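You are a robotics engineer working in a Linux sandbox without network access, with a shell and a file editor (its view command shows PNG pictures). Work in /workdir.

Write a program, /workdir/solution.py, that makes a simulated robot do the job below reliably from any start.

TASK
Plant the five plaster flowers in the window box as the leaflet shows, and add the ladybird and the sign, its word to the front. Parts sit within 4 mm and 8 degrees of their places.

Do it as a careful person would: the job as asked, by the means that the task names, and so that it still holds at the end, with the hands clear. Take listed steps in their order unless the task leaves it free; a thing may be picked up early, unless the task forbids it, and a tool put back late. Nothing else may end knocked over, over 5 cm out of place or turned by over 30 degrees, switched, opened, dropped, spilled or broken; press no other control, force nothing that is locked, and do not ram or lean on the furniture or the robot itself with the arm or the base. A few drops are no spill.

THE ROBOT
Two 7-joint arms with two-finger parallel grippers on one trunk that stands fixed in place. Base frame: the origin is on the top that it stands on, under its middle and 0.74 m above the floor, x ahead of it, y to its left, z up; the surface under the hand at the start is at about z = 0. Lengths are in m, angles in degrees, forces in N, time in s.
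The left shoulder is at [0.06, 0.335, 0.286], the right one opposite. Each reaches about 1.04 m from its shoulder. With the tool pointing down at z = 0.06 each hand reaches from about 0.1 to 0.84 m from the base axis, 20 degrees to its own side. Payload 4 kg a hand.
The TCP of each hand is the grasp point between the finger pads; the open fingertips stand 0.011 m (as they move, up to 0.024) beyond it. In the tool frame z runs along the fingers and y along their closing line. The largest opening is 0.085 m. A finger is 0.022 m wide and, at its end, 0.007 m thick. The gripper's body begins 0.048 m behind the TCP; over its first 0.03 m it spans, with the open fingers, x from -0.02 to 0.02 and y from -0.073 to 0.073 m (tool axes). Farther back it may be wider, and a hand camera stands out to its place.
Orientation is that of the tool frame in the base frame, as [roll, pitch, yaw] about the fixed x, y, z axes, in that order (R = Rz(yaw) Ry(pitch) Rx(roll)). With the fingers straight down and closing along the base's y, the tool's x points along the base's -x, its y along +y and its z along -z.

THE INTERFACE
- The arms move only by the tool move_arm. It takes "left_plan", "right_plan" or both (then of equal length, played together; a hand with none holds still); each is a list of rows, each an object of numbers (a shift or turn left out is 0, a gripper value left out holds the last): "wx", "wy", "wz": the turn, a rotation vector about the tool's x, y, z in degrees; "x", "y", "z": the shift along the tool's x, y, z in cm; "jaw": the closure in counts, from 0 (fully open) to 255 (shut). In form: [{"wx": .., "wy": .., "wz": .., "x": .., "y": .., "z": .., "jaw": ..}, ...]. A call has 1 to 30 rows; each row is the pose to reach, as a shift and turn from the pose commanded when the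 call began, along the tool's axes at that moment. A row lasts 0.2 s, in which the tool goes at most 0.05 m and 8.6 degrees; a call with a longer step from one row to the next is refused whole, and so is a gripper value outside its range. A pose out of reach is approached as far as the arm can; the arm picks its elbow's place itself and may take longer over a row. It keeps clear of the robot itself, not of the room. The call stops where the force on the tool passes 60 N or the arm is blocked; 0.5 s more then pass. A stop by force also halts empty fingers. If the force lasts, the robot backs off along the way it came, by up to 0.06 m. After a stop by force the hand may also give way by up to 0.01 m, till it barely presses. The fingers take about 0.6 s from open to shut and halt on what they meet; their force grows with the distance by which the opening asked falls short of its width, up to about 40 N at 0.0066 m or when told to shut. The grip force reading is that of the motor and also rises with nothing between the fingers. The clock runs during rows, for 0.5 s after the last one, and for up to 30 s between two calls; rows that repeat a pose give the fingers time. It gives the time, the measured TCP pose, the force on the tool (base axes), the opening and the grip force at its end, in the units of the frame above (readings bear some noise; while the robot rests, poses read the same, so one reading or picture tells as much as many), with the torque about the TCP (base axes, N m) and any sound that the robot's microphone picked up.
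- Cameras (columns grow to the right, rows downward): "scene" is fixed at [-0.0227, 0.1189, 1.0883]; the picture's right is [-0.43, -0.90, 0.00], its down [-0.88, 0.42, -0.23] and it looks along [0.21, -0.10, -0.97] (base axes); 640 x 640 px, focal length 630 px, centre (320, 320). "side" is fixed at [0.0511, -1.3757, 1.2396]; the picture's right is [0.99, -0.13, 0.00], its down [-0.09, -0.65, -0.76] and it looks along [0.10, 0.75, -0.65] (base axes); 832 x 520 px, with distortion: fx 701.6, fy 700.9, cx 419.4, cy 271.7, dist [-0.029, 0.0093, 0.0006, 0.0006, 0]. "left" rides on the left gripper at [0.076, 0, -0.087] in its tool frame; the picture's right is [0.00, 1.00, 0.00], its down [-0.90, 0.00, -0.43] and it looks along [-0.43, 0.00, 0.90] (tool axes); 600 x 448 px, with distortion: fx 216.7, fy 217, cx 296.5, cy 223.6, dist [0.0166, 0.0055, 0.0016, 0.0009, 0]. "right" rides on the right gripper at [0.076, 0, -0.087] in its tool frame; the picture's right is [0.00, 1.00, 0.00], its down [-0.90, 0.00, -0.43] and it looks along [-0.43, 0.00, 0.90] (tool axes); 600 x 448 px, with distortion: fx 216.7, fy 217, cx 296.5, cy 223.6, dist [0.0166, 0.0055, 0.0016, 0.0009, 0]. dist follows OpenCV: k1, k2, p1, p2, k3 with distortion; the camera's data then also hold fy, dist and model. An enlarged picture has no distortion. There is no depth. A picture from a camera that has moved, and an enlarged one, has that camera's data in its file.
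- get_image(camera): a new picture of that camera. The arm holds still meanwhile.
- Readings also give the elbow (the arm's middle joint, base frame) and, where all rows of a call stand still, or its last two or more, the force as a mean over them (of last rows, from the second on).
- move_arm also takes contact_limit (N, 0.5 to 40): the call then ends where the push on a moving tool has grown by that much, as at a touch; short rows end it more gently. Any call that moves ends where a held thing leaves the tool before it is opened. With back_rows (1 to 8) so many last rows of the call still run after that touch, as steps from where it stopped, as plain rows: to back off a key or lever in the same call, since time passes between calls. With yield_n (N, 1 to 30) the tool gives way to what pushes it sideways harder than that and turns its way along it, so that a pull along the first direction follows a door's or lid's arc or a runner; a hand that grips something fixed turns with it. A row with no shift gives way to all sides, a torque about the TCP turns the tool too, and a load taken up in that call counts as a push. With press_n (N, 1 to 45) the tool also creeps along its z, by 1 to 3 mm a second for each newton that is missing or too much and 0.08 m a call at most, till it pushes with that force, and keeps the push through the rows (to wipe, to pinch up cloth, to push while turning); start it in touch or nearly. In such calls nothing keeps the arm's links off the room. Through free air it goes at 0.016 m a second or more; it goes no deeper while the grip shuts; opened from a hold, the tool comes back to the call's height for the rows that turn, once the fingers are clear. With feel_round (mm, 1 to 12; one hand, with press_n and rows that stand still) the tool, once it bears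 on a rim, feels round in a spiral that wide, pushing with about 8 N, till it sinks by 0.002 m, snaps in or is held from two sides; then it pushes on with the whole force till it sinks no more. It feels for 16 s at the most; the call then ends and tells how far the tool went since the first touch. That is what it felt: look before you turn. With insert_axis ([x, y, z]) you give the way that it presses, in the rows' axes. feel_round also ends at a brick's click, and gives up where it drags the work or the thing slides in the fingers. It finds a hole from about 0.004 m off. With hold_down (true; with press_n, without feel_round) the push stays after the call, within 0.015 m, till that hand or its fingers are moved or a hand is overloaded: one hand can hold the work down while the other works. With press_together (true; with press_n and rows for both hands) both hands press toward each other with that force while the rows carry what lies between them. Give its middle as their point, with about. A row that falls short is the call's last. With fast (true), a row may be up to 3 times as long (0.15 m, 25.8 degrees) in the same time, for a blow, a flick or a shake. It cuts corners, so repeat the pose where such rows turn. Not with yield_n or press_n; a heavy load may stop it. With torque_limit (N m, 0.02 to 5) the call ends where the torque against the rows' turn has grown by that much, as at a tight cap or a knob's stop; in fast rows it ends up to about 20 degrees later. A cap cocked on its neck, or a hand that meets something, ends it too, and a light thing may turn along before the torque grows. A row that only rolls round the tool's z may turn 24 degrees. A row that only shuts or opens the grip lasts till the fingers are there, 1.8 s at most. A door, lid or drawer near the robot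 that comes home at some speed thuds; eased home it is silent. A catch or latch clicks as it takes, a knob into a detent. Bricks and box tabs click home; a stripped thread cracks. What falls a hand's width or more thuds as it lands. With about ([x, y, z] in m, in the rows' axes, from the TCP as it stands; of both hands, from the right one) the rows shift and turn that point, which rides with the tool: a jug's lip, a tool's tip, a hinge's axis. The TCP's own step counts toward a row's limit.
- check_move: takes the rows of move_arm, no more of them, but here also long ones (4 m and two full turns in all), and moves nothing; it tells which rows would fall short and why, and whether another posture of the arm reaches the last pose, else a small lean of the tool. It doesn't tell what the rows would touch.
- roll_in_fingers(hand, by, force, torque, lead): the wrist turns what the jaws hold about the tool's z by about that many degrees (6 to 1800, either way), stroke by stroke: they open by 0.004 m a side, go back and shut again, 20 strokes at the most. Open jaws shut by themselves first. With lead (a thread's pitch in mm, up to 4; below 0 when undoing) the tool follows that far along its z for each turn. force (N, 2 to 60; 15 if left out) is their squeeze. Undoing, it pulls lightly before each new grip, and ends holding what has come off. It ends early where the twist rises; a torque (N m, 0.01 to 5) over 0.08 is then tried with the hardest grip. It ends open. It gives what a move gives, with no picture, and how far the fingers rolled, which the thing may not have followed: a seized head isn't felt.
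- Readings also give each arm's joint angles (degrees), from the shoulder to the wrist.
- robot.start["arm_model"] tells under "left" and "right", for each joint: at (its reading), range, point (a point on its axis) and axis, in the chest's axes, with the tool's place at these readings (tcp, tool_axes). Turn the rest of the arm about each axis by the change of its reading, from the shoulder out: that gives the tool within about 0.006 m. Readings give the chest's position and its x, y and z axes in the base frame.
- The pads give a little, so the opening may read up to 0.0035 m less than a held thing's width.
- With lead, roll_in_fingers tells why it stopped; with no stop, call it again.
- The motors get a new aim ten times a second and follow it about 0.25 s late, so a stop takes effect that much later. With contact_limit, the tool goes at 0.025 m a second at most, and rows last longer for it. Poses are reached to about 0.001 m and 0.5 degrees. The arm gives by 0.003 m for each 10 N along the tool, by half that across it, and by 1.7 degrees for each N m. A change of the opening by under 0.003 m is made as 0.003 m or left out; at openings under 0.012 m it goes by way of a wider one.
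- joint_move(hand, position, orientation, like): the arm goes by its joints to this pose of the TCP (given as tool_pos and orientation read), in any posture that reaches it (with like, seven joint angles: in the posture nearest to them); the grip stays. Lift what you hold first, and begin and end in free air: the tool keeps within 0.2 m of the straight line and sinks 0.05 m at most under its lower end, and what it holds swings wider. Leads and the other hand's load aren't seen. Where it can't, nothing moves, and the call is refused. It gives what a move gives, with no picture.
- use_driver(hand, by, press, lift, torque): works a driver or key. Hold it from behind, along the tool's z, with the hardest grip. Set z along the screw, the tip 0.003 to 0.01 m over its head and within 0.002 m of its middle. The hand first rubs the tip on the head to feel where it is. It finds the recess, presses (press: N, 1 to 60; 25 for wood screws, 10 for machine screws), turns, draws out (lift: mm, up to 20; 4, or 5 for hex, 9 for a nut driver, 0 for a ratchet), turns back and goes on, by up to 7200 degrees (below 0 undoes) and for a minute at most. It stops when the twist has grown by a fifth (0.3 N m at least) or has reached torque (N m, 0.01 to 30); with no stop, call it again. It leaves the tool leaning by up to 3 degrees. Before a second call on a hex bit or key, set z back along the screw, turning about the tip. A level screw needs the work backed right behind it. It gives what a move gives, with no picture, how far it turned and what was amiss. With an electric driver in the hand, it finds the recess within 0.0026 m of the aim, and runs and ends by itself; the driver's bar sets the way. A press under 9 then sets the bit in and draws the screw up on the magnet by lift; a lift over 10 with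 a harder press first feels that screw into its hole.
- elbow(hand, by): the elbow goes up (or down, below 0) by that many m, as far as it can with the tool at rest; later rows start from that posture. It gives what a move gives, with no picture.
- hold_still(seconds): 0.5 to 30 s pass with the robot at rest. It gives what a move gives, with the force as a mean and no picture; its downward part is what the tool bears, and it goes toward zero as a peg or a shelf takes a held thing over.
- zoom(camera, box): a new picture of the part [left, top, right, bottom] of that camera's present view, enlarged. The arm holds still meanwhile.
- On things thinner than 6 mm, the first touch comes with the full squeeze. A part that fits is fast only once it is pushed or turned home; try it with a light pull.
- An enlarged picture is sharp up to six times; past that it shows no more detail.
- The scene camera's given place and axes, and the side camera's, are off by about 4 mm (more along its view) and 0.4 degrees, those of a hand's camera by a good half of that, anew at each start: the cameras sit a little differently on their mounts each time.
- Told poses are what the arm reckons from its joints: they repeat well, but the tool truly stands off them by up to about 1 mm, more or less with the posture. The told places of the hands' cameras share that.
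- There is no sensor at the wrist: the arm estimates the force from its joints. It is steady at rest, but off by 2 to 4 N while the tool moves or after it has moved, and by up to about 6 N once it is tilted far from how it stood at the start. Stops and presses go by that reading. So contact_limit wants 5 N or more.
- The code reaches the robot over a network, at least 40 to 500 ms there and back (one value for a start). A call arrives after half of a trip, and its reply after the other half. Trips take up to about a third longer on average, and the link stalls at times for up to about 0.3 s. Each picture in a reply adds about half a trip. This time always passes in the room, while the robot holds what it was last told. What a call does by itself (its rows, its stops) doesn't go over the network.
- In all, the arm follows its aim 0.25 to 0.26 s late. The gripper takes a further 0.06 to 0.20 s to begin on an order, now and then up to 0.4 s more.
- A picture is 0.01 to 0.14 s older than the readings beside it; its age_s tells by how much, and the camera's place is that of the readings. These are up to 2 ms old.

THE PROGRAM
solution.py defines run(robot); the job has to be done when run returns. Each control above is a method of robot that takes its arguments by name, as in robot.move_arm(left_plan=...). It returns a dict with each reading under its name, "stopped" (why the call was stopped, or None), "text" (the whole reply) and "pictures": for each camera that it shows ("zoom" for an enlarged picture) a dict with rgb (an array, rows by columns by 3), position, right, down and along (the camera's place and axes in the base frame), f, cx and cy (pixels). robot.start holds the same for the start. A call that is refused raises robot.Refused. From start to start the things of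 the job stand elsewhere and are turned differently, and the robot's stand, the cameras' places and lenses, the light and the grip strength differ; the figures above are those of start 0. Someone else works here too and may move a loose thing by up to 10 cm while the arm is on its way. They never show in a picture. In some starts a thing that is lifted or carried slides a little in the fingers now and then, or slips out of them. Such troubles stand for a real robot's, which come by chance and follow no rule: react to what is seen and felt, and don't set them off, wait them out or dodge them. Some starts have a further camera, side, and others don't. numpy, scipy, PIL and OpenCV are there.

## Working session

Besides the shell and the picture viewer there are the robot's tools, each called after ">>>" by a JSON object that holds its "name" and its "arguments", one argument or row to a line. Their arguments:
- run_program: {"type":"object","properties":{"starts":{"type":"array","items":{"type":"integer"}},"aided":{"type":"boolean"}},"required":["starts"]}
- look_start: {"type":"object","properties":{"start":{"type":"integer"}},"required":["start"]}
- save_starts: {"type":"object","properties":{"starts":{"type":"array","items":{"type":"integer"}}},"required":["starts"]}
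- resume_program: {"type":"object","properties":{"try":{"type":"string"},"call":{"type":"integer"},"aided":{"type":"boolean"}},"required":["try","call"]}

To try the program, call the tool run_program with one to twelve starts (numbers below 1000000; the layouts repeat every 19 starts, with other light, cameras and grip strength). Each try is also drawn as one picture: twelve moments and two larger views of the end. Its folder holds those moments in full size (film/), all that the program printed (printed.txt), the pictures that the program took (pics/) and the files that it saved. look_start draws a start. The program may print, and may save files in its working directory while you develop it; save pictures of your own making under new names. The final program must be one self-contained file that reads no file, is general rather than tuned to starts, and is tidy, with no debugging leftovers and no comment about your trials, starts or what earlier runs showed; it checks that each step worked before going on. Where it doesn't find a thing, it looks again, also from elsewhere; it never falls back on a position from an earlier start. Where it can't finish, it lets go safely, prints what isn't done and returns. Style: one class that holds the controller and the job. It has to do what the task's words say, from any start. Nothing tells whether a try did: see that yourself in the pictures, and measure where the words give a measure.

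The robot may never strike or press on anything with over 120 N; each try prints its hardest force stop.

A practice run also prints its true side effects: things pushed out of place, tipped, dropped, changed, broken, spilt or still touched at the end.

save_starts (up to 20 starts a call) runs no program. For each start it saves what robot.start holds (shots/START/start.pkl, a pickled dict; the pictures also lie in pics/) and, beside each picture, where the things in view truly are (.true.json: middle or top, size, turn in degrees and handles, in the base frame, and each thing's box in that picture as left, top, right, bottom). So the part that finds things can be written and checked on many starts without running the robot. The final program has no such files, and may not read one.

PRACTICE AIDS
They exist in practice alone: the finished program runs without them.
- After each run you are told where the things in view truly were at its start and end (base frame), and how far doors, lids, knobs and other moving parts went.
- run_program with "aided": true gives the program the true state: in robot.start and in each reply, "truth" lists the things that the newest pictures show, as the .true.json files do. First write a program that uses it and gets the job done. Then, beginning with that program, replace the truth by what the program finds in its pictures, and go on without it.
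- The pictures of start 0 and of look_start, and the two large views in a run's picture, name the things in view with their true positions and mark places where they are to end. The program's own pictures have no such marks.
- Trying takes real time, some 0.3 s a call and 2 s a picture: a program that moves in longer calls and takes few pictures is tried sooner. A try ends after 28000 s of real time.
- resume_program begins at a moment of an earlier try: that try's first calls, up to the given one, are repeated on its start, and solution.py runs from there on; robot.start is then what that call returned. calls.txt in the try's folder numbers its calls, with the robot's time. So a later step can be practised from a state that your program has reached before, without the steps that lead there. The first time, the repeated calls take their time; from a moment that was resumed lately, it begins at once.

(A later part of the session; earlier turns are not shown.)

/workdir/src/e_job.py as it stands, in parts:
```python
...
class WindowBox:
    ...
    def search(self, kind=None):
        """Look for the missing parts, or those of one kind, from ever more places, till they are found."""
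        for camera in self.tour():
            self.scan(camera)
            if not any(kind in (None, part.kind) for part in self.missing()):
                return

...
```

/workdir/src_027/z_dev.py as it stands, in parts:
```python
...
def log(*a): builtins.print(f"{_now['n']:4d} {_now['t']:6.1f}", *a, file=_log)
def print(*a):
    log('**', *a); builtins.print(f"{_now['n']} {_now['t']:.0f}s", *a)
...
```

View /workdir/v/r3.png

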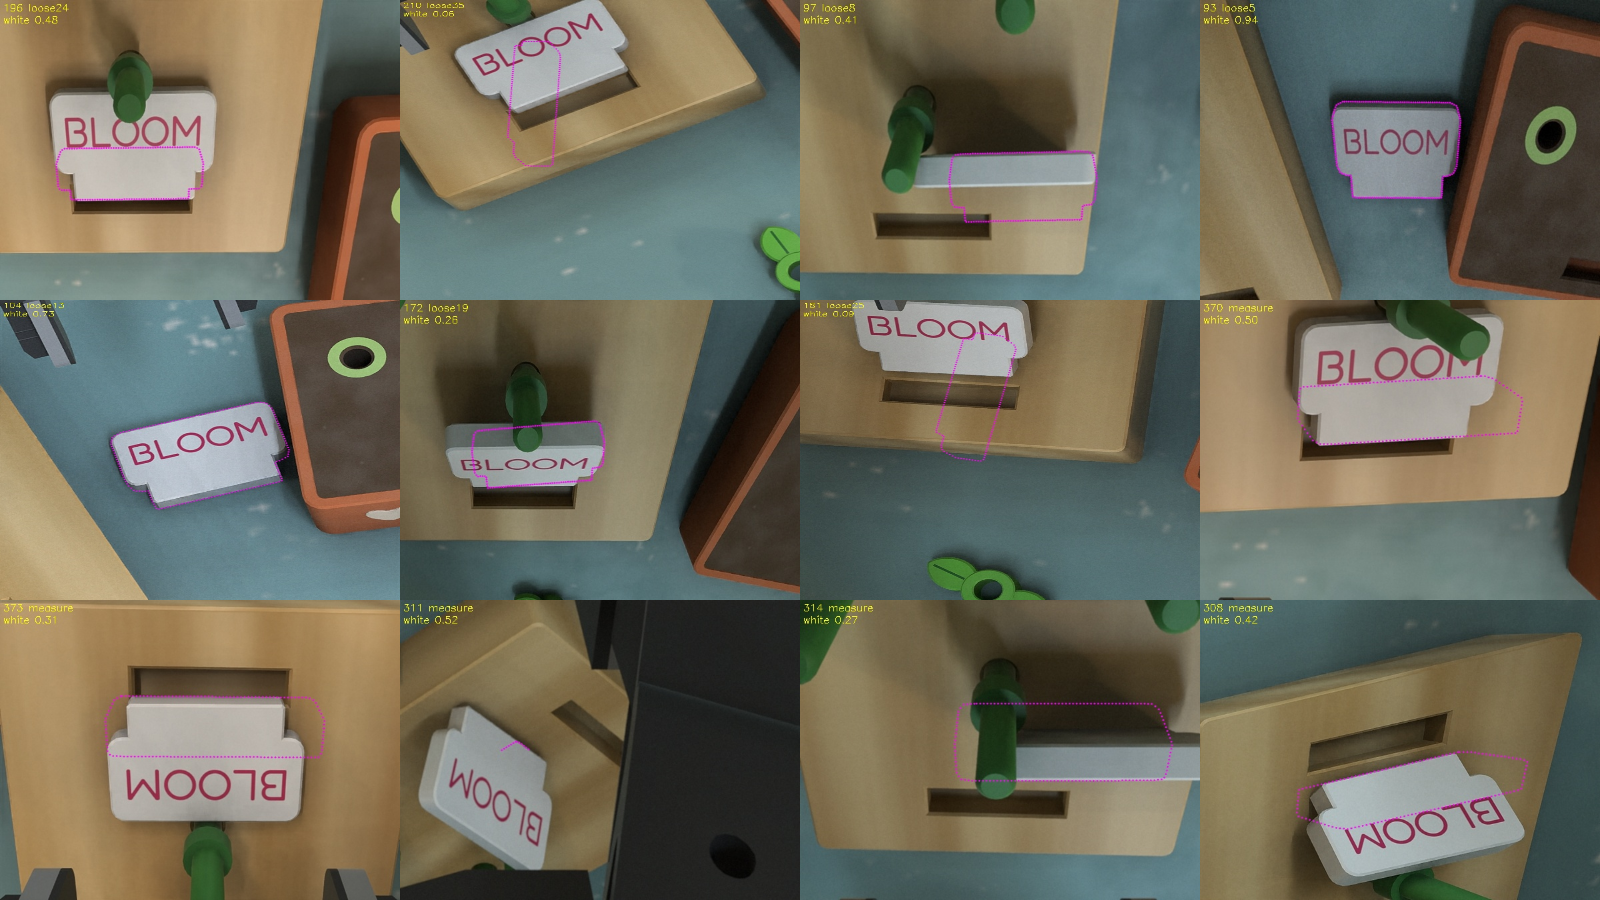

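```bash
cd /workdir && awk '$1>=1262 && $1<=1322' runs/028_start4/log.txt | sed 's/  */ /g' | cut -c1-250
```

```text
1262 2441.6 jaw r [ 520.4 -239.8 29.9] [-179.9, -0.2, 103.9] q [ 10 43 -1 101 1 36 92] F [-0.6, -2.5, 3.9] w 38.9 23.7
1263 2442.8 mv r [ 520. -239.9 39.4] [-179.9, -0.2, 103.9] q [ 10 42 -2 101 1 37 92] F [0.8, -2.1, -0.2] w 38.9 23.5
1264 2444.4 mv r [ 520. -239.8 100. ] [-179.9, -0.2, 103.8] q [ 9 36 -2 99 2 46 92] F [-1.5, -4.2, 1.3] w 38.9 24.2
1264 2444.4 plan 0.05 ('right', '[394.7 -30.1 148.7 y85.4 lean0.4]', 'w 39 tight 0.00')
1265 2446.3 mv r [ 520.4 -239.9 215.7] [-179.9, -0.2, 103.8] q [10 26 -2 90 1 64 92] F [0.5, -2.0, -0.9] w 38.9 23.5
1265 2446.3 DROP blue star [517.9 -240.5 185.8 y67.8 lean0.1]
1266 2447.6 jaw r [ 520.3 -240. 215.2] [-179.9, -0.2, 103.8] q [10 26 -2 90 1 64 92] F [0.3, -2.0, -0.7] w 45.7 0.1 heard: thud
1267 2449.0 jaw r [ 520.3 -240. 215.2] [-179.9, -0.2, 103.8] q [10 26 -2 90 1 64 92] F [0.4, -2.0, -0.7] w 33.5 0.0
1268 2450.2 jaw r [ 520.3 -240. 215.2] [-179.9, -0.2, 103.8] q [10 26 -2 90 1 64 92] F [0.4, -2.1, -0.8] w 28.4 0.1
1269 2451.5 jaw r [ 520.4 -240. 215. ] [-179.9, -0.2, 103.8] q [10 26 -2 90 1 64 92] F [0.4, -2.0, -0.7] w 23.8 0.2
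1269 2451.5 ** blue star: it has left the fingers
1271 2451.5 loose? blue star [691.2 -205.3 10.5 y27.6 lean62.6] tilt 63 cover 0.84 share 0.77 cpu 1.2
1272 2451.5 loose? sign [87.4 -715.9 5.0 y-50.1 lean90.0] tilt 90 cover 0.43 share 0.11 cpu 0.7
1273 2451.5 loose? sign [120.9 -725.8 5.0 y15.9 lean90.0] tilt 90 cover 0.43 share 0.12 cpu 0.7
1274 2451.5 loose? sign [594.5 -379.6 0.0 y107.9 lean0.0] tilt 0 cover 0.49 share 0.90 cpu 0.8
1275 2451.5 loose? sign [232.7 -564.1 5.0 y51.4 lean90.0] tilt 90 cover 0.13 share 0.21 cpu 0.8
1276 2451.5 loose? sign [395.0 -420.8 41.0 y-111.9 lean0.0] tilt 180 cover 0.14 share 0.18 cpu 0.9
1277 2451.5 loose? sign [326.2 -395.4 0.0 y54.5 lean0.0] tilt 0 cover 0.15 share 0.19 cpu 1.1
1278 2451.5 loose? sign [272.2 -611.7 0.0 y70.0 lean0.0] tilt 0 cover 0.09 share 0.00 cpu 0.7
1279 2451.5 loose? sign [594.9 -385.3 0.0 y111.2 lean0.0] tilt 0 cover 0.50 share 0.66 cpu 1.1
1280 2451.5 loose? sign [506.0 -395.6 41.0 y-80.0 lean0.0] tilt 180 cover 0.60 share 0.00 cpu 0.8
1281 2451.5 loose? sign [235.0 -448.4 5.0 y-23.6 lean90.0] tilt 90 cover 0.11 share 0.08 cpu 0.8
1281 2451.5 scan right ['blue star[691.2 -205.3 10.5 y27.6 lean62.6]'] missing ['sign']
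1281 2451.5 plan 44.41 ('right', '[701.9 -206.7 30.9 y172.4 lean15.0]', 'w 41 tight 21.96')
1282 2469.2 mv r [ 520.4 -239.9 295.3] [-180.0, -0.2, 103.8] q [ 9 23 -2 80 1 77 92] F [-0.2, -2.2, 0.2] w 23.8 0.0
1283 2473.4 jm r [ 686.4 -204.5 299.7] [-179.9, 14.8, 172.5] q [ 12 37 -3 58 8 72 156] F [0.7, -3.6, 1.9] w 23.8 0.0
1284 2475.0 mv r [ 690.3 -204.5 248.9] [177.9, 17.0, 172.0] q [ 11 37 -4 68 8 59 155] F [-7.3, -4.8, 33.5] w 23.8 1.1
1284 2475.0 ** blue star: the right hand did not get there (None)
1284 2475.0 plan 45.26 ('right', '[698.7 -206.3 29.5 y172.4 lean30.0]', 'w 41 tight 18.84')
1285 2477.0 mv r [ 689.6 -202.5 300.5] [-179.9, 14.9, 172.4] q [ 13 37 -3 57 8 72 156] F [-2.1, -2.8, 1.2] w 23.8 0.0
1285 2477.0 ** blue star: the right hand did not get there (None)
1285 2477.0 plan 46.36 ('right', '[701.9 -206.7 30.9 y172.4 lean15.0]', 'w 41 tight 21.96')
1286 2478.7 mv r [ 689.2 -202.4 340.3] [180.0, 14.9, 172.4] q [ 13 37 -3 50 8 80 157] F [0.1, -3.5, -0.3] w 23.8 0.0
1287 2480.4 jm r [ 685.8 -204.8 260.5] [-179.9, 14.9, 172.4] q [ 12 38 -4 64 9 65 155] F [-0.8, -2.6, 1.0] w 23.8 0.1
1288 2481.9 mv r [ 690. -204. 248.3] [177.8, 17.1, 172.0] q [ 12 36 -3 68 7 59 156] F [-5.5, -5.4, 33.6] w 23.8 0.3
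1288 2481.9 ** blue star: the right hand did not get there (None)
1288 2481.9 plan 47.26 ('right', '[698.7 -206.3 29.5 y172.4 lean30.0]', 'w 41 tight 18.84')
1289 2483.9 mv r [ 689.6 -202.3 300.5] [-179.9, 14.9, 172.4] q [ 12 37 -3 57 8 72 156] F [-0.5, -2.8, -1.5] w 23.8 0.1
1289 2483.9 ** blue star: the right hand did not get there (None)
1289 2483.9 plan 48.36 ('right', '[701.9 -206.7 30.9 y172.4 lean15.0]', 'w 41 tight 21.96')
1290 2485.6 mv r [ 689.6 -202.8 340.3] [-179.9, 14.9, 172.4] q [ 12 37 -4 50 8 80 157] F [-1.5, -2.5, 0.6] w 23.8 0.1
1291 2487.5 jm r [ 687.1 -204.5 260.2] [-179.9, 14.9, 172.4] q [ 13 38 -2 63 8 65 156] F [-0.3, -2.4, 1.3] w 23.8 0.0
1292 2488.9 mv r [ 688.9 -203.9 241. ] [178.2, 16.6, 172.2] q [ 12 37 -3 69 8 58 156] F [-5.9, -5.7, 26.6] w 23.8 0.4
1292 2488.9 ** blue star: the right hand did not get there (None)
1292 2488.9 plan 49.26 ('right', '[698.7 -206.3 29.5 y172.4 lean30.0]', 'w 41 tight 18.84')
1293 2491.0 mv r [ 688.9 -202.5 299.8] [-179.9, 14.9, 172.4] q [ 12 37 -4 57 8 72 156] F [1.0, -2.7, 0.0] w 23.8 0.0
1293 2491.0 ** blue star: the right hand did not get there (None)
1293 2491.0 plan 50.09 ('left', '[695.9 -205.9 27.4 y-7.6 lean45.0]', 'w 41 tight 18.81')
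1294 2497.9 jm r [ 256.3 -529.7 360.1] [179.8, -0.2, -0.2] q [-46 -5 0 101 0 83 46] F [1.4, -3.1, 0.8] w 23.8 0.0
1295 2499.6 mv l [333. 387.9 439.4] [-179.9, -0.2, 0.1] q [-12 -5 1 87 0 98 12] F [-2.8, 1.2, 2.6] w 52.6 0.0
1296 2502.5 jm l [607.3 230. 393. ] [-166.4, -20.4, -1.1] q [ 19 22 -3 68 22 76 -26] F [-2.2, 1.3, 0.1] w 52.6 0.0
1297 2505.3 jm l [ 653.4 -200.4 300.2] [-179.6, -44.9, -7.6] q [ 52 49 -2 49 40 55 -62] F [-2.8, -2.1, -0.7] w 52.6 0.1
1298 2507.0 mv l [ 652.5 -201. 221.6] [-179.6, -45.1, -7.6] q [ 54 52 2 57 43 45 -70] F [-7.0, 0.0, 3.0] w 52.6 0.0
1299 2509.4 mv l [ 638.8 -217.3 143.6] [-176.8, -46.7, -8.4] q [ 59 59 7 59 48 42 -81] F [-2.7, 0.8, -1.6] w 69.8 2.0 stops so far: 1, the hardest at 60 N stopped in row 8 (left hand): the force on the tool passed its limit at 60 N (the readings are 
1299 2509.4 ** blue star: the left hand did not get there (stopped in row 8 (left hand): the force on the tool passed its limit at 60 N (the readings are from after the stop); the commanded pose is now the measured one)
1299 2509.4 plan 50.21 ('left', '[695.9 -205.9 27.4 y172.4 lean45.0]', 'w 41 tight 18.81')
1300 2512.6 mv l [ 640.1 -215.1 327.5] [-177.9, -46.6, -8.1] q [ 56 50 0 44 40 60 -61] F [-2.1, 0.0, -0.8] w 59.8 0.1 stops so far: 1, the hardest at 60 N
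1301 2522.8 jm l [ 654. -200. 340.2] [-179.6, 45.0, 172.6] q [ 51 48 -6 43 42 60 122] F [-2.2, -1.4, -1.0] w 59.8 0.0 stops so far: 1, the hardest at 60 N
1302 2524.8 mv l [ 653.7 -200.3 220.2] [-179.7, 45.0, 172.6] q [ 52 52 -2 58 47 45 108] F [-3.9, -0.9, -1.9] w 59.8 0.0 stops so far: 1, the hardest at 60 N
1303 2527.4 mv l [ 643.6 -214.2 116.1] [177.8, 46.2, 171.2] q [58 60 6 61 51 38 96] F [-4.0, -0.3, -0.4] w 59.8 0.0 stops so far: 2, the hardest at 60 N stopped in row 9 (left hand): the force on the tool passed its limit at 60 N (the readings are fr
1303 2527.4 ** blue star: the left hand did not get there (stopped in row 9 (left hand): the force on the tool passed its limit at 60 N (the readings are from after the stop); the commanded pose is now the measured one)
1303 2527.4 plan 50.47 ('right', '[701.9 -206.7 30.9 y172.4 lean15.0]', 'w 41 tight 21.96')
1304 2530.1 mv l [ 644.3 -213.1 287. ] [178.7, 46.0, 171.5] q [ 54 50 -3 50 44 54 115] F [-2.8, 0.2, -2.5] w 62.3 0.1 stops so far: 2, the hardest at 60 N
1305 2533.7 jm l [609. 229.2 387.6] [-159.0, 13.6, -85.6] q [21 23 -1 68 22 76 64] F [-1.1, 0.4, -0.4] w 62.3 0.1 stops so far: 2, the hardest at 60 N
1306 2537.3 jm l [333.8 388.1 440.3] [-180.0, -0.2, -0.1] q [-12 -4 0 86 0 98 12] F [-0.2, 1.4, 3.1] w 62.3 0.0 stops so far: 2, the hardest at 60 N
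1307 2538.9 mv l [334. 388.2 360.1] [-180.0, 0.0, -0.2] q [-12 -4 0 101 0 84 12] F [-1.6, 2.5, 0.3] w 62.3 0.1 stops so far: 2, the hardest at 60 N
1308 2540.5 mv r [ 256.5 -529.5 400.7] [179.8, -0.2, -0.1] q [-45 -5 0 94 0 91 46] F [0.8, -3.6, 0.1] w 23.8 0.0 stops so far: 2, the hardest at 60 N
1309 2547.0 jm r [ 686.8 -204.5 259.9] [-180.0, 14.9, 172.4] q [ 12 38 -3 64 8 65 155] F [-0.7, -3.7, 2.0] w 23.8 0.0 stops so far: 2, the hardest at 60 N
1310 2548.4 mv r [ 686.3 -204.7 220.7] [179.9, 14.9, 172.3] q [ 12 39 -3 68 9 59 154] F [-1.8, -3.2, 1.0] w 23.8 0.1 stops so far: 2, the hardest at 60 N
1311 2550.8 mv r [ 686.3 -205.1 99. ] [180.0, 14.9, 172.4] q [ 13 46 -2 78 10 42 152] F [-1.1, -3.1, -0.1] w 23.8 0.1 stops so far: 2, the hardest at 60 N
1312 2550.8 loose? blue star [691.5 -204.6 10.5 y27.4 lean62.6] tilt 63 cover 0.94 share 1.00 cpu 1.9
1312 2550.8 measure blue star True [691.5 -204.6 10.5 y27.4 lean62.6] (0.3 0.7 0.2 | 0.2 -0.1 -0.1) []
1313 2554.5 jaw r [ 686.4 -205. 99.2] [180.0, 14.9, 172.4] q [ 13 46 -2 78 10 42 152] F [-1.1, -3.0, -0.1] w 55.4 0.1 stops so far: 2, the hardest at 60 N
1314 2558.5 feel r [ 702. -206.2 30.6] [180.0, 14.9, 172.4] q [ 12 54 -2 76 11 36 151] F [0.8, -0.9, 1.4] w 55.4 0.0 stops so far: 2, the hardest at 60 N
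1315 2559.9 jaw r [ 702. -205.9 31. ] [179.9, 14.9, 171.9] q [ 13 54 -1 76 11 36 150] F [1.1, -2.0, 1.1] w 41.0 22.2 stops so far: 2, the hardest at 60 N
1316 2561.2 mv r [ 702. -206.2 40.6] [180.0, 14.9, 171.9] q [ 13 53 0 76 10 37 152] F [0.5, -4.8, 1.0] w 41.0 21.8 stops so far: 2, the hardest at 60 N
1317 2562.8 mv r [ 686.1 -203.9 98.6] [179.9, 14.9, 171.8] q [ 13 46 -2 78 10 42 151] F [-0.2, -4.0, 2.7] w 41.0 21.9 stops so far: 2, the hardest at 60 N
1317 2562.8 plan inf None
1317 2562.8 plan inf None
1317 2562.8 plan 1.30 ('right', '[232.1 42.3 27.6 y150.0 lean52.0]', 'w 41 tight 1.17')
1318 2566.7 mv r [ 686.8 -204.1 300.9] [179.9, 14.9, 171.8] q [ 12 37 -4 58 8 72 155] F [-1.0, -4.3, 0.8] w 41.0 21.9 stops so far: 2, the hardest at 60 N
1319 2570.8 jm r [ 205.3 -114.1 409.5] [-179.8, 0.1, 150.4] q [53 -7 -2 94 0 93 95] F [-0.1, -2.3, 1.2] w 41.0 22.1 stops so far: 2, the hardest at 60 N
1320 2572.4 mv r [ 204.9 -114.9 330.3] [180.0, -0.1, 150.4] q [ 52 -7 -3 108 0 78 95] F [0.8, -3.3, 0.4] w 41.0 22.1 stops so far: 2, the hardest at 60 N
1321 2576.7 jm r [191.4 65.9 219.2] [-180.0, 51.9, 150.0] q [98 41 0 87 38 91 38] F [-0.2, -2.6, 2.6] w 41.0 21.9 stops so far: 2, the hardest at 60 N
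1322 2579.3 mv r [191.4 65.6 74.4] [180.0, 51.8, 150.1] q [98 55 -1 90 40 77 27] F [0.5, -2.3, 3.2] w 41.0 21.5 stops so far: 2, the hardest at 60 N
```

```bash
cd /workdir && awk '$1>=2195 && $1<=2232' runs/028_start0/log.txt | sed 's/ q \[[^]]*\]//; s/  */ /g' | cut -c1-200 | tail -32; echo; awk '$1>=2305 && $1<=2319' runs/028_start0/log.txt | sed 's/ q \[[^]]*\]//; s/  */ /g' | cut -c1-200 | head -22
```

```text
2209 4118.0 loose? sign [438.9 -514.2 5.0 y123.1 lean90.0] tilt 90 cover 0.10 share 0.23 cpu 1.6
2210 4118.0 loose? sign [349.3 -529.4 41.0 y-63.1 lean0.0] tilt 180 cover 0.11 share 0.21 cpu 1.2
2211 4118.0 loose? sign [647.5 -448.2 -0.0 y130.9 lean0.0] tilt 0 cover 0.29 share 0.19 cpu 1.2
2212 4118.0 loose? sign [336.9 203.2 -0.0 y161.3 lean0.0] tilt 0 cover 0.35 share 0.08 cpu 1.5
2213 4118.0 loose? sign [362.2 -723.1 -0.0 y170.1 lean0.0] tilt 0 cover 0.37 share 0.00 cpu 1.2
2214 4118.0 loose? sign [286.4 -193.7 -0.0 y132.2 lean0.0] tilt 0 cover 0.05 share 0.12 cpu 1.2
2215 4118.0 loose? sign [518.4 181.4 41.0 y-87.5 lean0.0] tilt 180 cover 0.02 share 0.35 cpu 1.2
2216 4118.0 loose? sign [388.6 146.7 -0.0 y131.4 lean0.0] tilt 0 cover 0.09 share 0.11 cpu 1.0
2216 4118.0 scan scene ['purple bud[359.9 -578.5 17.3 y-115.0 lean90.0]'] missing ['sign']
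2216 4118.0 plan 25.11 ('right', '[345.5 -571.5 31.0 y-25.0 lean0.0]', 'w 39 tight 0.94')
2217 4157.8 jm r [ 345.5 -571.7 215.8] [-179.8, -0.2, -25.2] F [0.7, -2.5, 2.4] w 26.4 0.1
2218 4160.1 mv r [ 344.9 -571.2 100.9] [-179.8, -0.2, -25.2] F [0.4, -0.9, 0.8] w 26.4 0.0
2219 4160.1 loose? purple bud [361.7 -582.9 17.3 y-116.0 lean90.0] tilt 90 cover 0.93 share 1.00 cpu 5.4
2219 4160.1 measure purple bud True [361.7 -582.9 17.3 y-116.0 lean90.0] (2.8 -1.5 -3.5 | -0.5 -0.9 0.0) []
2220 4167.3 jaw r [ 344.9 -571.2 101.1] [-179.8, -0.2, -25.2] F [0.4, -0.9, 0.7] w 53.5 0.0
2221 4170.2 feel r [ 347.3 -574.3 57.7] [-180.0, -0.1, -25.7] F [0.7, -2.1, 3.7] w 53.5 0.2 stopped in row 3 (right hand): TOUCH
2222 4171.2 jaw r [ 347.4 -574.3 57.8] [-179.9, -0.1, -25.7] F [0.6, -2.1, 3.6] w 53.5 0.1
2223 4172.3 mv r [ 347.4 -574.4 57.9] [-179.9, -0.1, -25.7] F [0.6, -2.1, 3.6] w 53.5 0.2
2224 4173.7 mv r [ 346.6 -575.5 101.5] [-179.8, -0.2, -25.7] F [-0.2, -1.5, 0.7] w 53.5 0.0
2224 4173.7 ** purple bud: the fingers did not get hold of it
2224 4173.7 plan 24.64 ('right', '[344.3 -574.0 30.5 y-26.0 lean15.0]', 'w 39 tight 2.91')
2225 4175.5 mv r [ 329.8 -567.2 98.4] [179.9, -15.0, -25.6] F [0.3, -2.5, 3.4] w 53.5 0.1
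2226 4175.5 loose? purple bud [361.9 -582.4 17.3 y-116.2 lean90.0] tilt 90 cover 0.93 share 0.95 cpu 6.2
2226 4175.5 measure purple bud True [361.9 -582.4 17.3 y-116.2 lean90.0] (-0.5 0.2 -0.0 | -0.1 -0.1 -0.0) []
2227 4183.1 jaw r [ 329.9 -567.2 98.4] [180.0, -14.9, -25.6] F [0.3, -2.5, 3.3] w 53.5 0.1
2228 4186.0 feel r [ 340. -572.1 59.7] [179.6, -15.0, -25.6] F [0.0, -0.2, 3.1] w 53.5 0.2 stopped in row 3 (right hand): TOUCH
2229 4187.0 jaw r [ 340. -572.1 59.7] [179.6, -15.0, -25.6] F [0.2, -0.5, 3.1] w 53.5 0.1
2230 4188.1 mv r [ 339.9 -572.1 59.7] [179.6, -15.0, -25.6] F [0.2, -0.5, 3.1] w 53.5 0.0
2231 4189.5 mv r [ 330.2 -565.8 97.9] [179.7, -15.1, -25.6] F [-0.7, -1.9, 1.5] w 53.5 0.1
2231 4189.5 ** purple bud: the fingers did not get hold of it
2231 4189.5 plan 24.78 ('right', '[344.5 -573.5 30.5 y153.8 lean15.0]', 'w 39 tight 2.87')
2232 4191.5 mv r [ 330.3 -566.7 207.2] [179.7, -15.1, -25.6] F [0.3, -0.7, 0.9] w 53.5 0.1

2305 4392.0 mv l [ 140.2 -157.9 215.9] [-180.0, 0.1, -46.6] F [0.5, -1.0, -1.9] w 39.1 23.0
2305 4392.0 DROP blue star [138.3 -159.6 185.7 y-46.6 lean0.0]
2306 4393.6 jaw l [ 140.2 -157.8 215.5] [-180.0, 0.1, -46.6] F [0.5, -1.0, -1.7] w 46.1 0.1 heard: thud
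2307 4395.0 jaw l [ 140.2 -157.8 215.5] [-180.0, 0.1, -46.6] F [0.4, -0.9, -2.0] w 34.1 0.0
2308 4396.0 jaw l [ 140.2 -157.8 215.4] [-180.0, 0.1, -46.6] F [0.5, -0.9, -1.7] w 28.8 0.0
2309 4397.2 jaw l [ 140.2 -157.8 215.4] [-180.0, 0.1, -46.6] F [0.6, -1.0, -1.7] w 23.5 0.0
2309 4397.2 ** blue star: it has left the fingers
2311 4397.2 measure sign False [339.5 185.9 24.0 y-86.5 lean0.0] (0.0 0.0 0.0 | 0.0 0.0 0.0) [0.22, 0.23, 0.22]
2312 4397.2 measure sign False [277.4 0.9 29.0 y-84.6 lean0.0] (-0.0 -0.0 0.0 | 0.0 0.0 -0.0) [0.0, 0.0, 0.0]
2313 4397.2 loose? blue star [65.4 -222.8 17.6 y26.0 lean90.0] tilt 90 cover 0.93 share 0.75 cpu 1.9
2314 4397.2 loose? sign [1.0 -358.1 41.0 y-128.1 lean0.0] tilt 180 cover 0.37 share 0.06 cpu 1.3
2315 4397.2 loose? sign [9.9 -51.5 41.0 y-128.7 lean0.0] tilt 180 cover 0.45 share 0.12 cpu 1.5
2316 4397.2 loose? sign [27.3 -34.6 0.0 y36.0 lean0.0] tilt 0 cover 0.64 share 0.24 cpu 1.3
2317 4397.2 loose? sign [254.7 23.5 0.0 y90.5 lean0.0] tilt 0 cover 0.08 share 0.11 cpu 1.0
2318 4397.2 loose? sign [92.7 -23.0 41.0 y-60.0 lean0.0] tilt 180 cover 0.44 share 0.00 cpu 1.4
2319 4397.2 loose? sign [-95.1 195.5 5.0 y130.0 lean90.0] tilt 90 cover 0.54 share 0.00 cpu 1.1
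2319 4397.2 scan left ['blue star[65.4 -222.8 17.6 y26.0 lean90.0]'] missing ['sign']
2319 4397.2 plan inf None
2319 4397.2 ** blue star: it is out of reach
2319 4397.2 plan inf None
2319 4397.2 ** blue star: it is out of reach
2319 4397.2 plan inf None
```

```bash
cd /workdir && echo "tight values in normal runs:"; cat runs/02[457]_*/log.txt | grep -oE "tight [0-9.]+" | awk '{print $2}' | sort -n | awk '{a[NR]=$1} END{print NR, a[int(NR*.5)], a[int(NR*.9)], a[int(NR*.99)], a[NR-4],a[NR-3],a[NR-2],a[NR-1],a[NR]}'; grep -hE "tight ([6-9]|[0-9][0-9])\." runs/02[457]_*/log.txt | sed 's/  */ /g' | head -12; cat mc1.py; diff src_027/e_job.py src/e_job.py | grep -A12 -B2 "recognise" | head -80
```

```text
tight values in normal runs:
1292 0.00 1.06 2.71 4.25 4.28 6.18 6.36 6.90
 253 566.9 plan 9.77 ('left', '[482.3 134.6 24.4 y-166.3 lean15.0]', 'w 56 tight 6.36')
 254 607.2 plan 9.75 ('left', '[483.3 135.1 24.4 y-166.3 lean15.0]', 'w 56 tight 6.18')
 253 506.3 plan 10.64 ('left', '[479.3 132.6 24.4 y-166.3 lean15.0]', 'w 56 tight 6.90')
import sys,pickle
from fake import *
from multiprocessing import Pool
def job(i):
    rng=np.random.default_rng(i); f,w=setup(i); out=[]
    for sn,step in enumerate(w.steps):
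        r0=w.choose(step); part=r0.part; home=part.pose
        if part.on is None:
            cases=[home]
            ar=w.surroundings('left',(part,)); low=np.vstack([ar.known,ar.others]); low=low[low[:,2]-low[:,3]<.03]
            rad=norm(part.kind.shape.skin[:,:2],axis=1).max()
            for _ in range(200):
                if len(cases)>10: break
                a=rng.uniform(0,2*np.pi); d=rng.uniform(.05,.1); P=frame(d*np.cos(a),d*np.sin(a))@home@frame(yaw=rng.uniform(-20,20))
                if P[0,3]<0 or (norm(low[:,:2]-P[:2,3],axis=1)-low[:,3]).min()<rad: continue
                if any((abs(carry(inv(t.pose),P[:3,3]))<t.shape.skin.max(0)).all() for t in (w.planter,w.rack)): continue
                cases.append(P)
            for k,P in enumerate(cases):
                part.pose=P; hid=[p for p in w.parts if p.kind is part.kind and p is not part and p.on is None]; keep=w.spares
                w.spares=lambda s:[part]; w.worst=0
                try: r=w.choose(step); lean=np.degrees(np.arccos(np.clip(-r.low[2,2],-1,1))); res=(w.worst,lean,r.grip.width*1e3,r.crowding)
                except RuntimeError: res=(99,0,0,0)
                del w.spares
                d=norm(low[:,:2]-P[:2,3],axis=1)-low[:,3]; j=d.argmin()
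                near=[p.kind.name for p in w.parts if p.pose is not None and p is not part and norm(p.pose[:2,3]-low[j,:2])<.03]
                near=near[0] if near else 'post' if norm(low[j,:2])<.06 else 'base' if low[j,3]>0 else 'other' if (norm(w.others[:,:2]-low[j,:2],axis=1)<1e-6).any() else 'box'
                out.append((i,sn,step.kind.name,k,P,res,near,d[j]))
        part.pose=w.goal(step); part.on=w.planter; step.part=part
    return out
if __name__=='__main__':
    with Pool(2) as p: R=sum(p.map(job,range(19),1),[])
    pickle.dump(R,open('mc1.pkl','wb'))
    for name in dict.fromkeys(r[2] for r in R):
        for moved in (0,1):
            c=np.array([r[5] for r in R if r[2]==name and (r[3]>0)==moved])
            print(name,moved,len(c),'none',(c[:,0]==99).sum(),'lean45',(c[:,1]>40).sum(),'lean30',((c[:,1]>25)&(c[:,1]<40)).sum(),'tip',(c[:,2]>50).sum(),'tip30+',((c[:,2]>50)&(c[:,1]>25)).sum(),'>6',((c[:,0]>6)&(c[:,0]<99)).sum())
    for r in R:
        if r[5][0]==99 or r[5][1]>40 or (r[5][2]>50 and r[5][1]>25): print(r[:4],(r[4][:2,3]*1e3).round(),round(heading(r[4])),np.round(r[5],1),r[6],round(r[7]*1e3))
<                 closer = self.look(camera, middle + 0.045 * CORNERS * [1, 1, 0.3])
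<                 for part in kinds.values():
<                     pose, cover, share = recognise(closer, part.kind.shape, [colour], frame(*middle[:2]), turns(part.kind), 0.015)
---
>                 size = max(np.ptp(part.kind.shape.skin, axis=0).max() for part in wanted)
>                 closer = self.look(camera, middle + (size / 2 + 0.022) * CORNERS * [1, 1, 0.3])
>                 for part in wanted:
>                     pose, cover, share = recognise_loose(closer, part.kind, middle, part.fallen)
436c443
<                         self.others = self.others[norm(self.others[:, :2] - pose[:2, 3], axis=1) > 0.045]
---
>                         self.others = self.others[norm(self.others[:, :2] - carry(pose, part.kind.shape.middle)[:2], axis=1) > 0.045]
477,478c484,488
<         pose, cover, share = recognise(view, kind.shown, [kind.colour], before, turns(kind), 0.008 if part.on else 0.02)
<         if kind.fold == 24:
---
>         if part.on:
>             pose, _, share = recognise(view, kind.shown, [kind.colour], before, turns(kind), 0.008)
>         else:
>             pose, _, share = recognise_loose(view, kind, carry(before, kind.shape.middle), part.fallen, before)
>         if kind.fold == 24 and not lying(pose):
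538c548
<         if not holds or not -0.0045 < width - route.grip.width < 0.004:
---
>         if not holds or abs(width - route.grip.width) > (0.008 if lying(part.pose) else 0.0045):
544c554,557
<         self.held, self.grip, part.on = part, make_grip(part.kind, route.grip.pose @ nudge(off), width), None
---
>         if part.on:
>             self.note_seat(part, part.on, part.pose)
>         self.held, self.grip = part, make_grip(part.kind, route.grip.pose @ nudge(off), width)
>         part.on, part.fallen = None, lying(part.pose)
```

```bash
cd /workdir && python - <<'E'
import re,glob,collections
for s in (0,2,4,9):
    print('==',s)
    for l in open(f'runs/028_start{s}/log.txt'):
        m=re.search(r'(\d+) +\S+ +loose\? ([a-z ]+) (\[.*\]) tilt (\d+) cover (\S+) share (\S+)',l)
        if 'DROP' in l: print(re.sub(' +',' ',l.strip()))
        if m and m[2]!='sign' and float(m[5])+float(m[6])>1.15 and int(m[1])<(2330,1000,1400,1720)[(0,2,4,9).index(s)]: print('    ',m[1],m[2],m[3][:-1].rsplit(' ',2)[0],m[4],m[5],m[6])
E
```

```text
== 0
47 112.4 DROP ladybird [328.3 -302.5 194.1 y-174.7 lean0.1]
     54 ladybird [333.5 -546.1 15.2 90 0.83 0.40
     57 ladybird [345.1 -538.4 17.4 90 0.80 0.38
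     62 ladybird [311.7 -722.9 16.8 90 0.69 0.57
     66 ladybird [345.1 -538.4 17.4 90 0.80 0.37
     71 ladybird [310.8 -723.2 17.4 90 0.67 0.61
     104 ladybird [335.5 -311.1 19.3 180 0.88 0.88
     124 ladybird [345.1 -538.4 17.4 90 0.80 0.38
     129 ladybird [310.8 -723.2 17.4 90 0.67 0.60
     134 ladybird [175.9 233.1 17.4 90 0.85 0.77
     138 ladybird [175.7 233.5 17.4 90 0.82 0.80
     154 ladybird [165.5 228.9 -0.0 0 0.95 0.82
     158 ladybird [166.4 227.7 -0.0 0 0.93 0.99
186 472.0 DROP sign [317.3 186.5 185.0 y-87.3 lean12.0]
1909 3567.8 DROP short stem [387.9 152.3 195.4 y-67.5 lean12.0]
     1918 short stem [369.5 84.0 4.9 86 0.89 0.95
     1928 short stem [369.6 84.6 4.9 86 0.84 0.88
1997 3743.5 DROP leaf pair [263.0 -300.2 185.1 y-90.1 lean0.2]
     2006 leaf pair [262.4 -300.0 0.0 0 0.90 1.00
     2013 leaf pair [261.9 -300.2 0.0 0 0.92 1.00
2041 3823.8 DROP leaf pair [416.2 -81.0 187.0 y-111.8 lean0.2]
     2049 leaf pair [415.7 -80.8 0.0 0 0.93 1.00
     2080 leaf pair [415.9 -80.9 -0.0 0 0.97 1.00
2109 3950.0 DROP yellow daisy [475.4 -195.9 185.5 y146.7 lean0.1]
     2121 yellow daisy [454.2 -245.0 9.7 56 0.91 0.96
     2124 yellow daisy [454.8 -246.6 9.7 56 0.87 0.94
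     2145 yellow daisy [439.5 40.0 0.0 0 0.90 1.00
     2149 yellow daisy [440.0 39.7 0.0 0 0.91 1.00
2195 4112.9 DROP purple bud [532.9 -331.4 192.7 y12.3 lean0.1]
     2206 purple bud [237.9 -532.7 10.2 60 0.78 0.48
     2207 purple bud [359.9 -578.5 17.3 90 0.93 0.91
     2219 purple bud [361.7 -582.9 17.3 90 0.93 1.00
     2226 purple bud [361.9 -582.4 17.3 90 0.93 0.95
     2235 purple bud [361.7 -582.1 17.3 90 0.96 0.98
     2244 purple bud [361.5 -582.4 17.3 90 0.95 0.86
     2253 purple bud [361.8 -582.2 17.3 90 0.93 1.00
     2262 purple bud [361.9 -582.5 17.3 90 0.93 0.94
     2271 purple bud [361.9 -581.9 17.3 90 0.96 0.99
     2280 purple bud [361.7 -582.7 17.3 90 0.95 0.86
     2289 purple bud [362.0 -582.4 17.3 90 0.92 0.98
2305 4392.0 DROP blue star [138.3 -159.6 185.7 y-46.6 lean0.0]
     2313 blue star [65.4 -222.8 17.6 90 0.93 0.75
== 2
47 113.5 DROP ladybird [246.1 -260.6 185.5 y-55.9 lean0.1]
     53 ladybird [171.5 -209.7 -0.0 0 0.92 0.97
     56 ladybird [171.0 -208.3 -0.0 0 0.92 0.98
84 187.4 DROP sign [297.8 332.1 188.6 y-90.6 lean11.8]
393 736.5 DROP medium stem [355.7 417.4 187.1 y-58.1 lean11.7]
705 1402.0 DROP leaf pair [415.7 168.3 190.5 y0.1 lean0.1]
823 1632.3 DROP yellow daisy [364.6 -140.0 185.2 y-15.0 lean0.0]
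     829 yellow daisy [170.9 -103.6 0.0 0 0.91 1.00
     833 yellow daisy [171.7 -103.7 -0.0 0 0.89 1.00
879 1748.4 DROP pink daisy [252.7 82.7 185.5 y99.1 lean0.1]
     886 pink daisy [18.7 -98.5 0.0 0 0.77 0.74
     892 pink daisy [19.1 -99.4 0.0 0 0.90 1.00
918 1822.1 DROP red rose [113.1 -33.3 192.4 y78.8 lean0.0]
     924 red rose [207.3 -43.3 17.8 90 0.80 0.62
     927 red rose [353.8 -393.2 21.7 90 0.74 0.55
     930 red rose [206.2 -43.9 17.8 90 0.93 0.97
     934 red rose [207.3 -45.6 17.8 90 0.96 1.00
     950 red rose [162.0 38.3 0.0 0 0.96 1.00
     954 red rose [161.6 38.2 0.0 0 0.96 1.00
== 4
44 109.8 DROP ladybird [369.1 -290.7 185.4 y-91.6 lean0.1]
     51 ladybird [359.4 -198.3 -0.0 0 0.94 0.98
     55 ladybird [359.5 -198.4 -0.0 0 0.94 0.96
83 196.7 DROP sign [358.3 212.3 190.9 y-85.8 lean11.8]
919 1745.5 DROP long stem [407.5 395.5 187.7 y-1.9 lean11.7]
     928 long stem [454.0 390.6 9.7 92 0.82 0.89
     938 long stem [593.4 394.1 9.7 92 0.53 0.96
1028 1955.2 DROP leaf pair [438.4 -258.2 185.0 y137.0 lean0.2]
     1034 leaf pair [438.1 -259.0 0.0 0 0.91 1.00
     1044 leaf pair [438.2 -258.6 0.0 0 0.94 1.00
1111 2138.9 DROP leaf pair [201.7 -331.6 202.6 y-34.2 lean0.2]
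     1117 leaf pair [201.6 -332.0 0.0 0 0.93 0.99
     1127 leaf pair [202.6 -331.1 0.0 0 0.92 0.99
1174 2263.6 DROP pink daisy [212.0 -38.7 191.5 y31.1 lean0.2]
     1181 pink daisy [78.2 -119.7 21.7 180 0.93 0.92
     1192 pink daisy [76.0 -119.4 21.7 180 0.94 0.89
     1210 pink daisy [225.6 96.3 -0.0 0 0.90 0.99
     1218 pink daisy [225.4 96.6 -0.0 0 0.91 1.00
1265 2446.3 DROP blue star [517.9 -240.5 185.8 y67.8 lean0.1]
     1271 blue star [691.2 -205.3 10.5 63 0.84 0.77
     1312 blue star [691.5 -204.6 10.5 63 0.94 1.00
     1331 blue star [233.9 41.4 -0.0 0 0.98 0.95
== 9
45 118.1 DROP ladybird [181.7 -240.0 193.4 y15.5 lean0.1]
     52 ladybird [290.8 -382.2 -0.0 0 0.82 0.44
     104 ladybird [79.4 -241.2 19.3 180 0.90 0.84
     108 ladybird [81.5 -235.9 19.3 180 0.90 0.90
     123 ladybird [583.7 -203.2 -0.0 0 0.93 0.94
     128 ladybird [583.7 -203.7 -0.0 0 0.93 0.99
157 414.3 DROP sign [265.3 342.4 189.0 y-76.8 lean12.0]
1377 2986.1 DROP medium stem [318.9 397.6 187.3 y-1.7 lean12.1]
     1385 medium stem [375.6 361.8 10.5 93 0.76 0.67
     1388 medium stem [480.0 375.8 10.5 93 0.39 0.95
1438 3107.7 DROP leaf pair [112.8 -130.1 185.5 y-75.5 lean0.0]
     1445 leaf pair [112.3 -129.8 0.0 0 0.91 1.00
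     1467 leaf pair [112.4 -129.7 0.0 0 0.94 1.00
1556 3371.8 DROP pink daisy [416.3 -18.9 185.3 y178.1 lean0.0]
     1563 pink daisy [415.9 -18.6 0.0 0 0.91 1.00
     1567 pink daisy [415.8 -19.0 0.0 0 0.91 1.00
1593 3446.1 DROP purple bud [390.9 -276.2 185.0 y-125.9 lean0.1]
     1602 purple bud [462.5 -31.6 17.9 90 0.96 0.95
     1605 purple bud [460.9 -30.3 17.9 90 0.90 0.85
     1620 purple bud [167.2 -123.6 -0.0 0 0.93 0.93
     1625 purple bud [165.2 -122.7 0.0 0 0.97 0.98
1650 3599.5 DROP red rose [144.8 -2.4 191.4 y-65.2 lean0.2]
     1656 red rose [223.8 -41.9 20.5 180 0.88 0.81
     1659 red rose [226.6 -42.0 20.5 180 0.92 0.77
     1674 red rose [132.7 -104.5 17.8 90 0.95 0.99
     1678 red rose [133.0 -104.7 17.8 90 0.95 0.83
     1693 red rose [132.4 -120.7 0.0 0 0.97 1.00
     1697 red rose [132.4 -120.9 0.0 0 0.96 1.00
```

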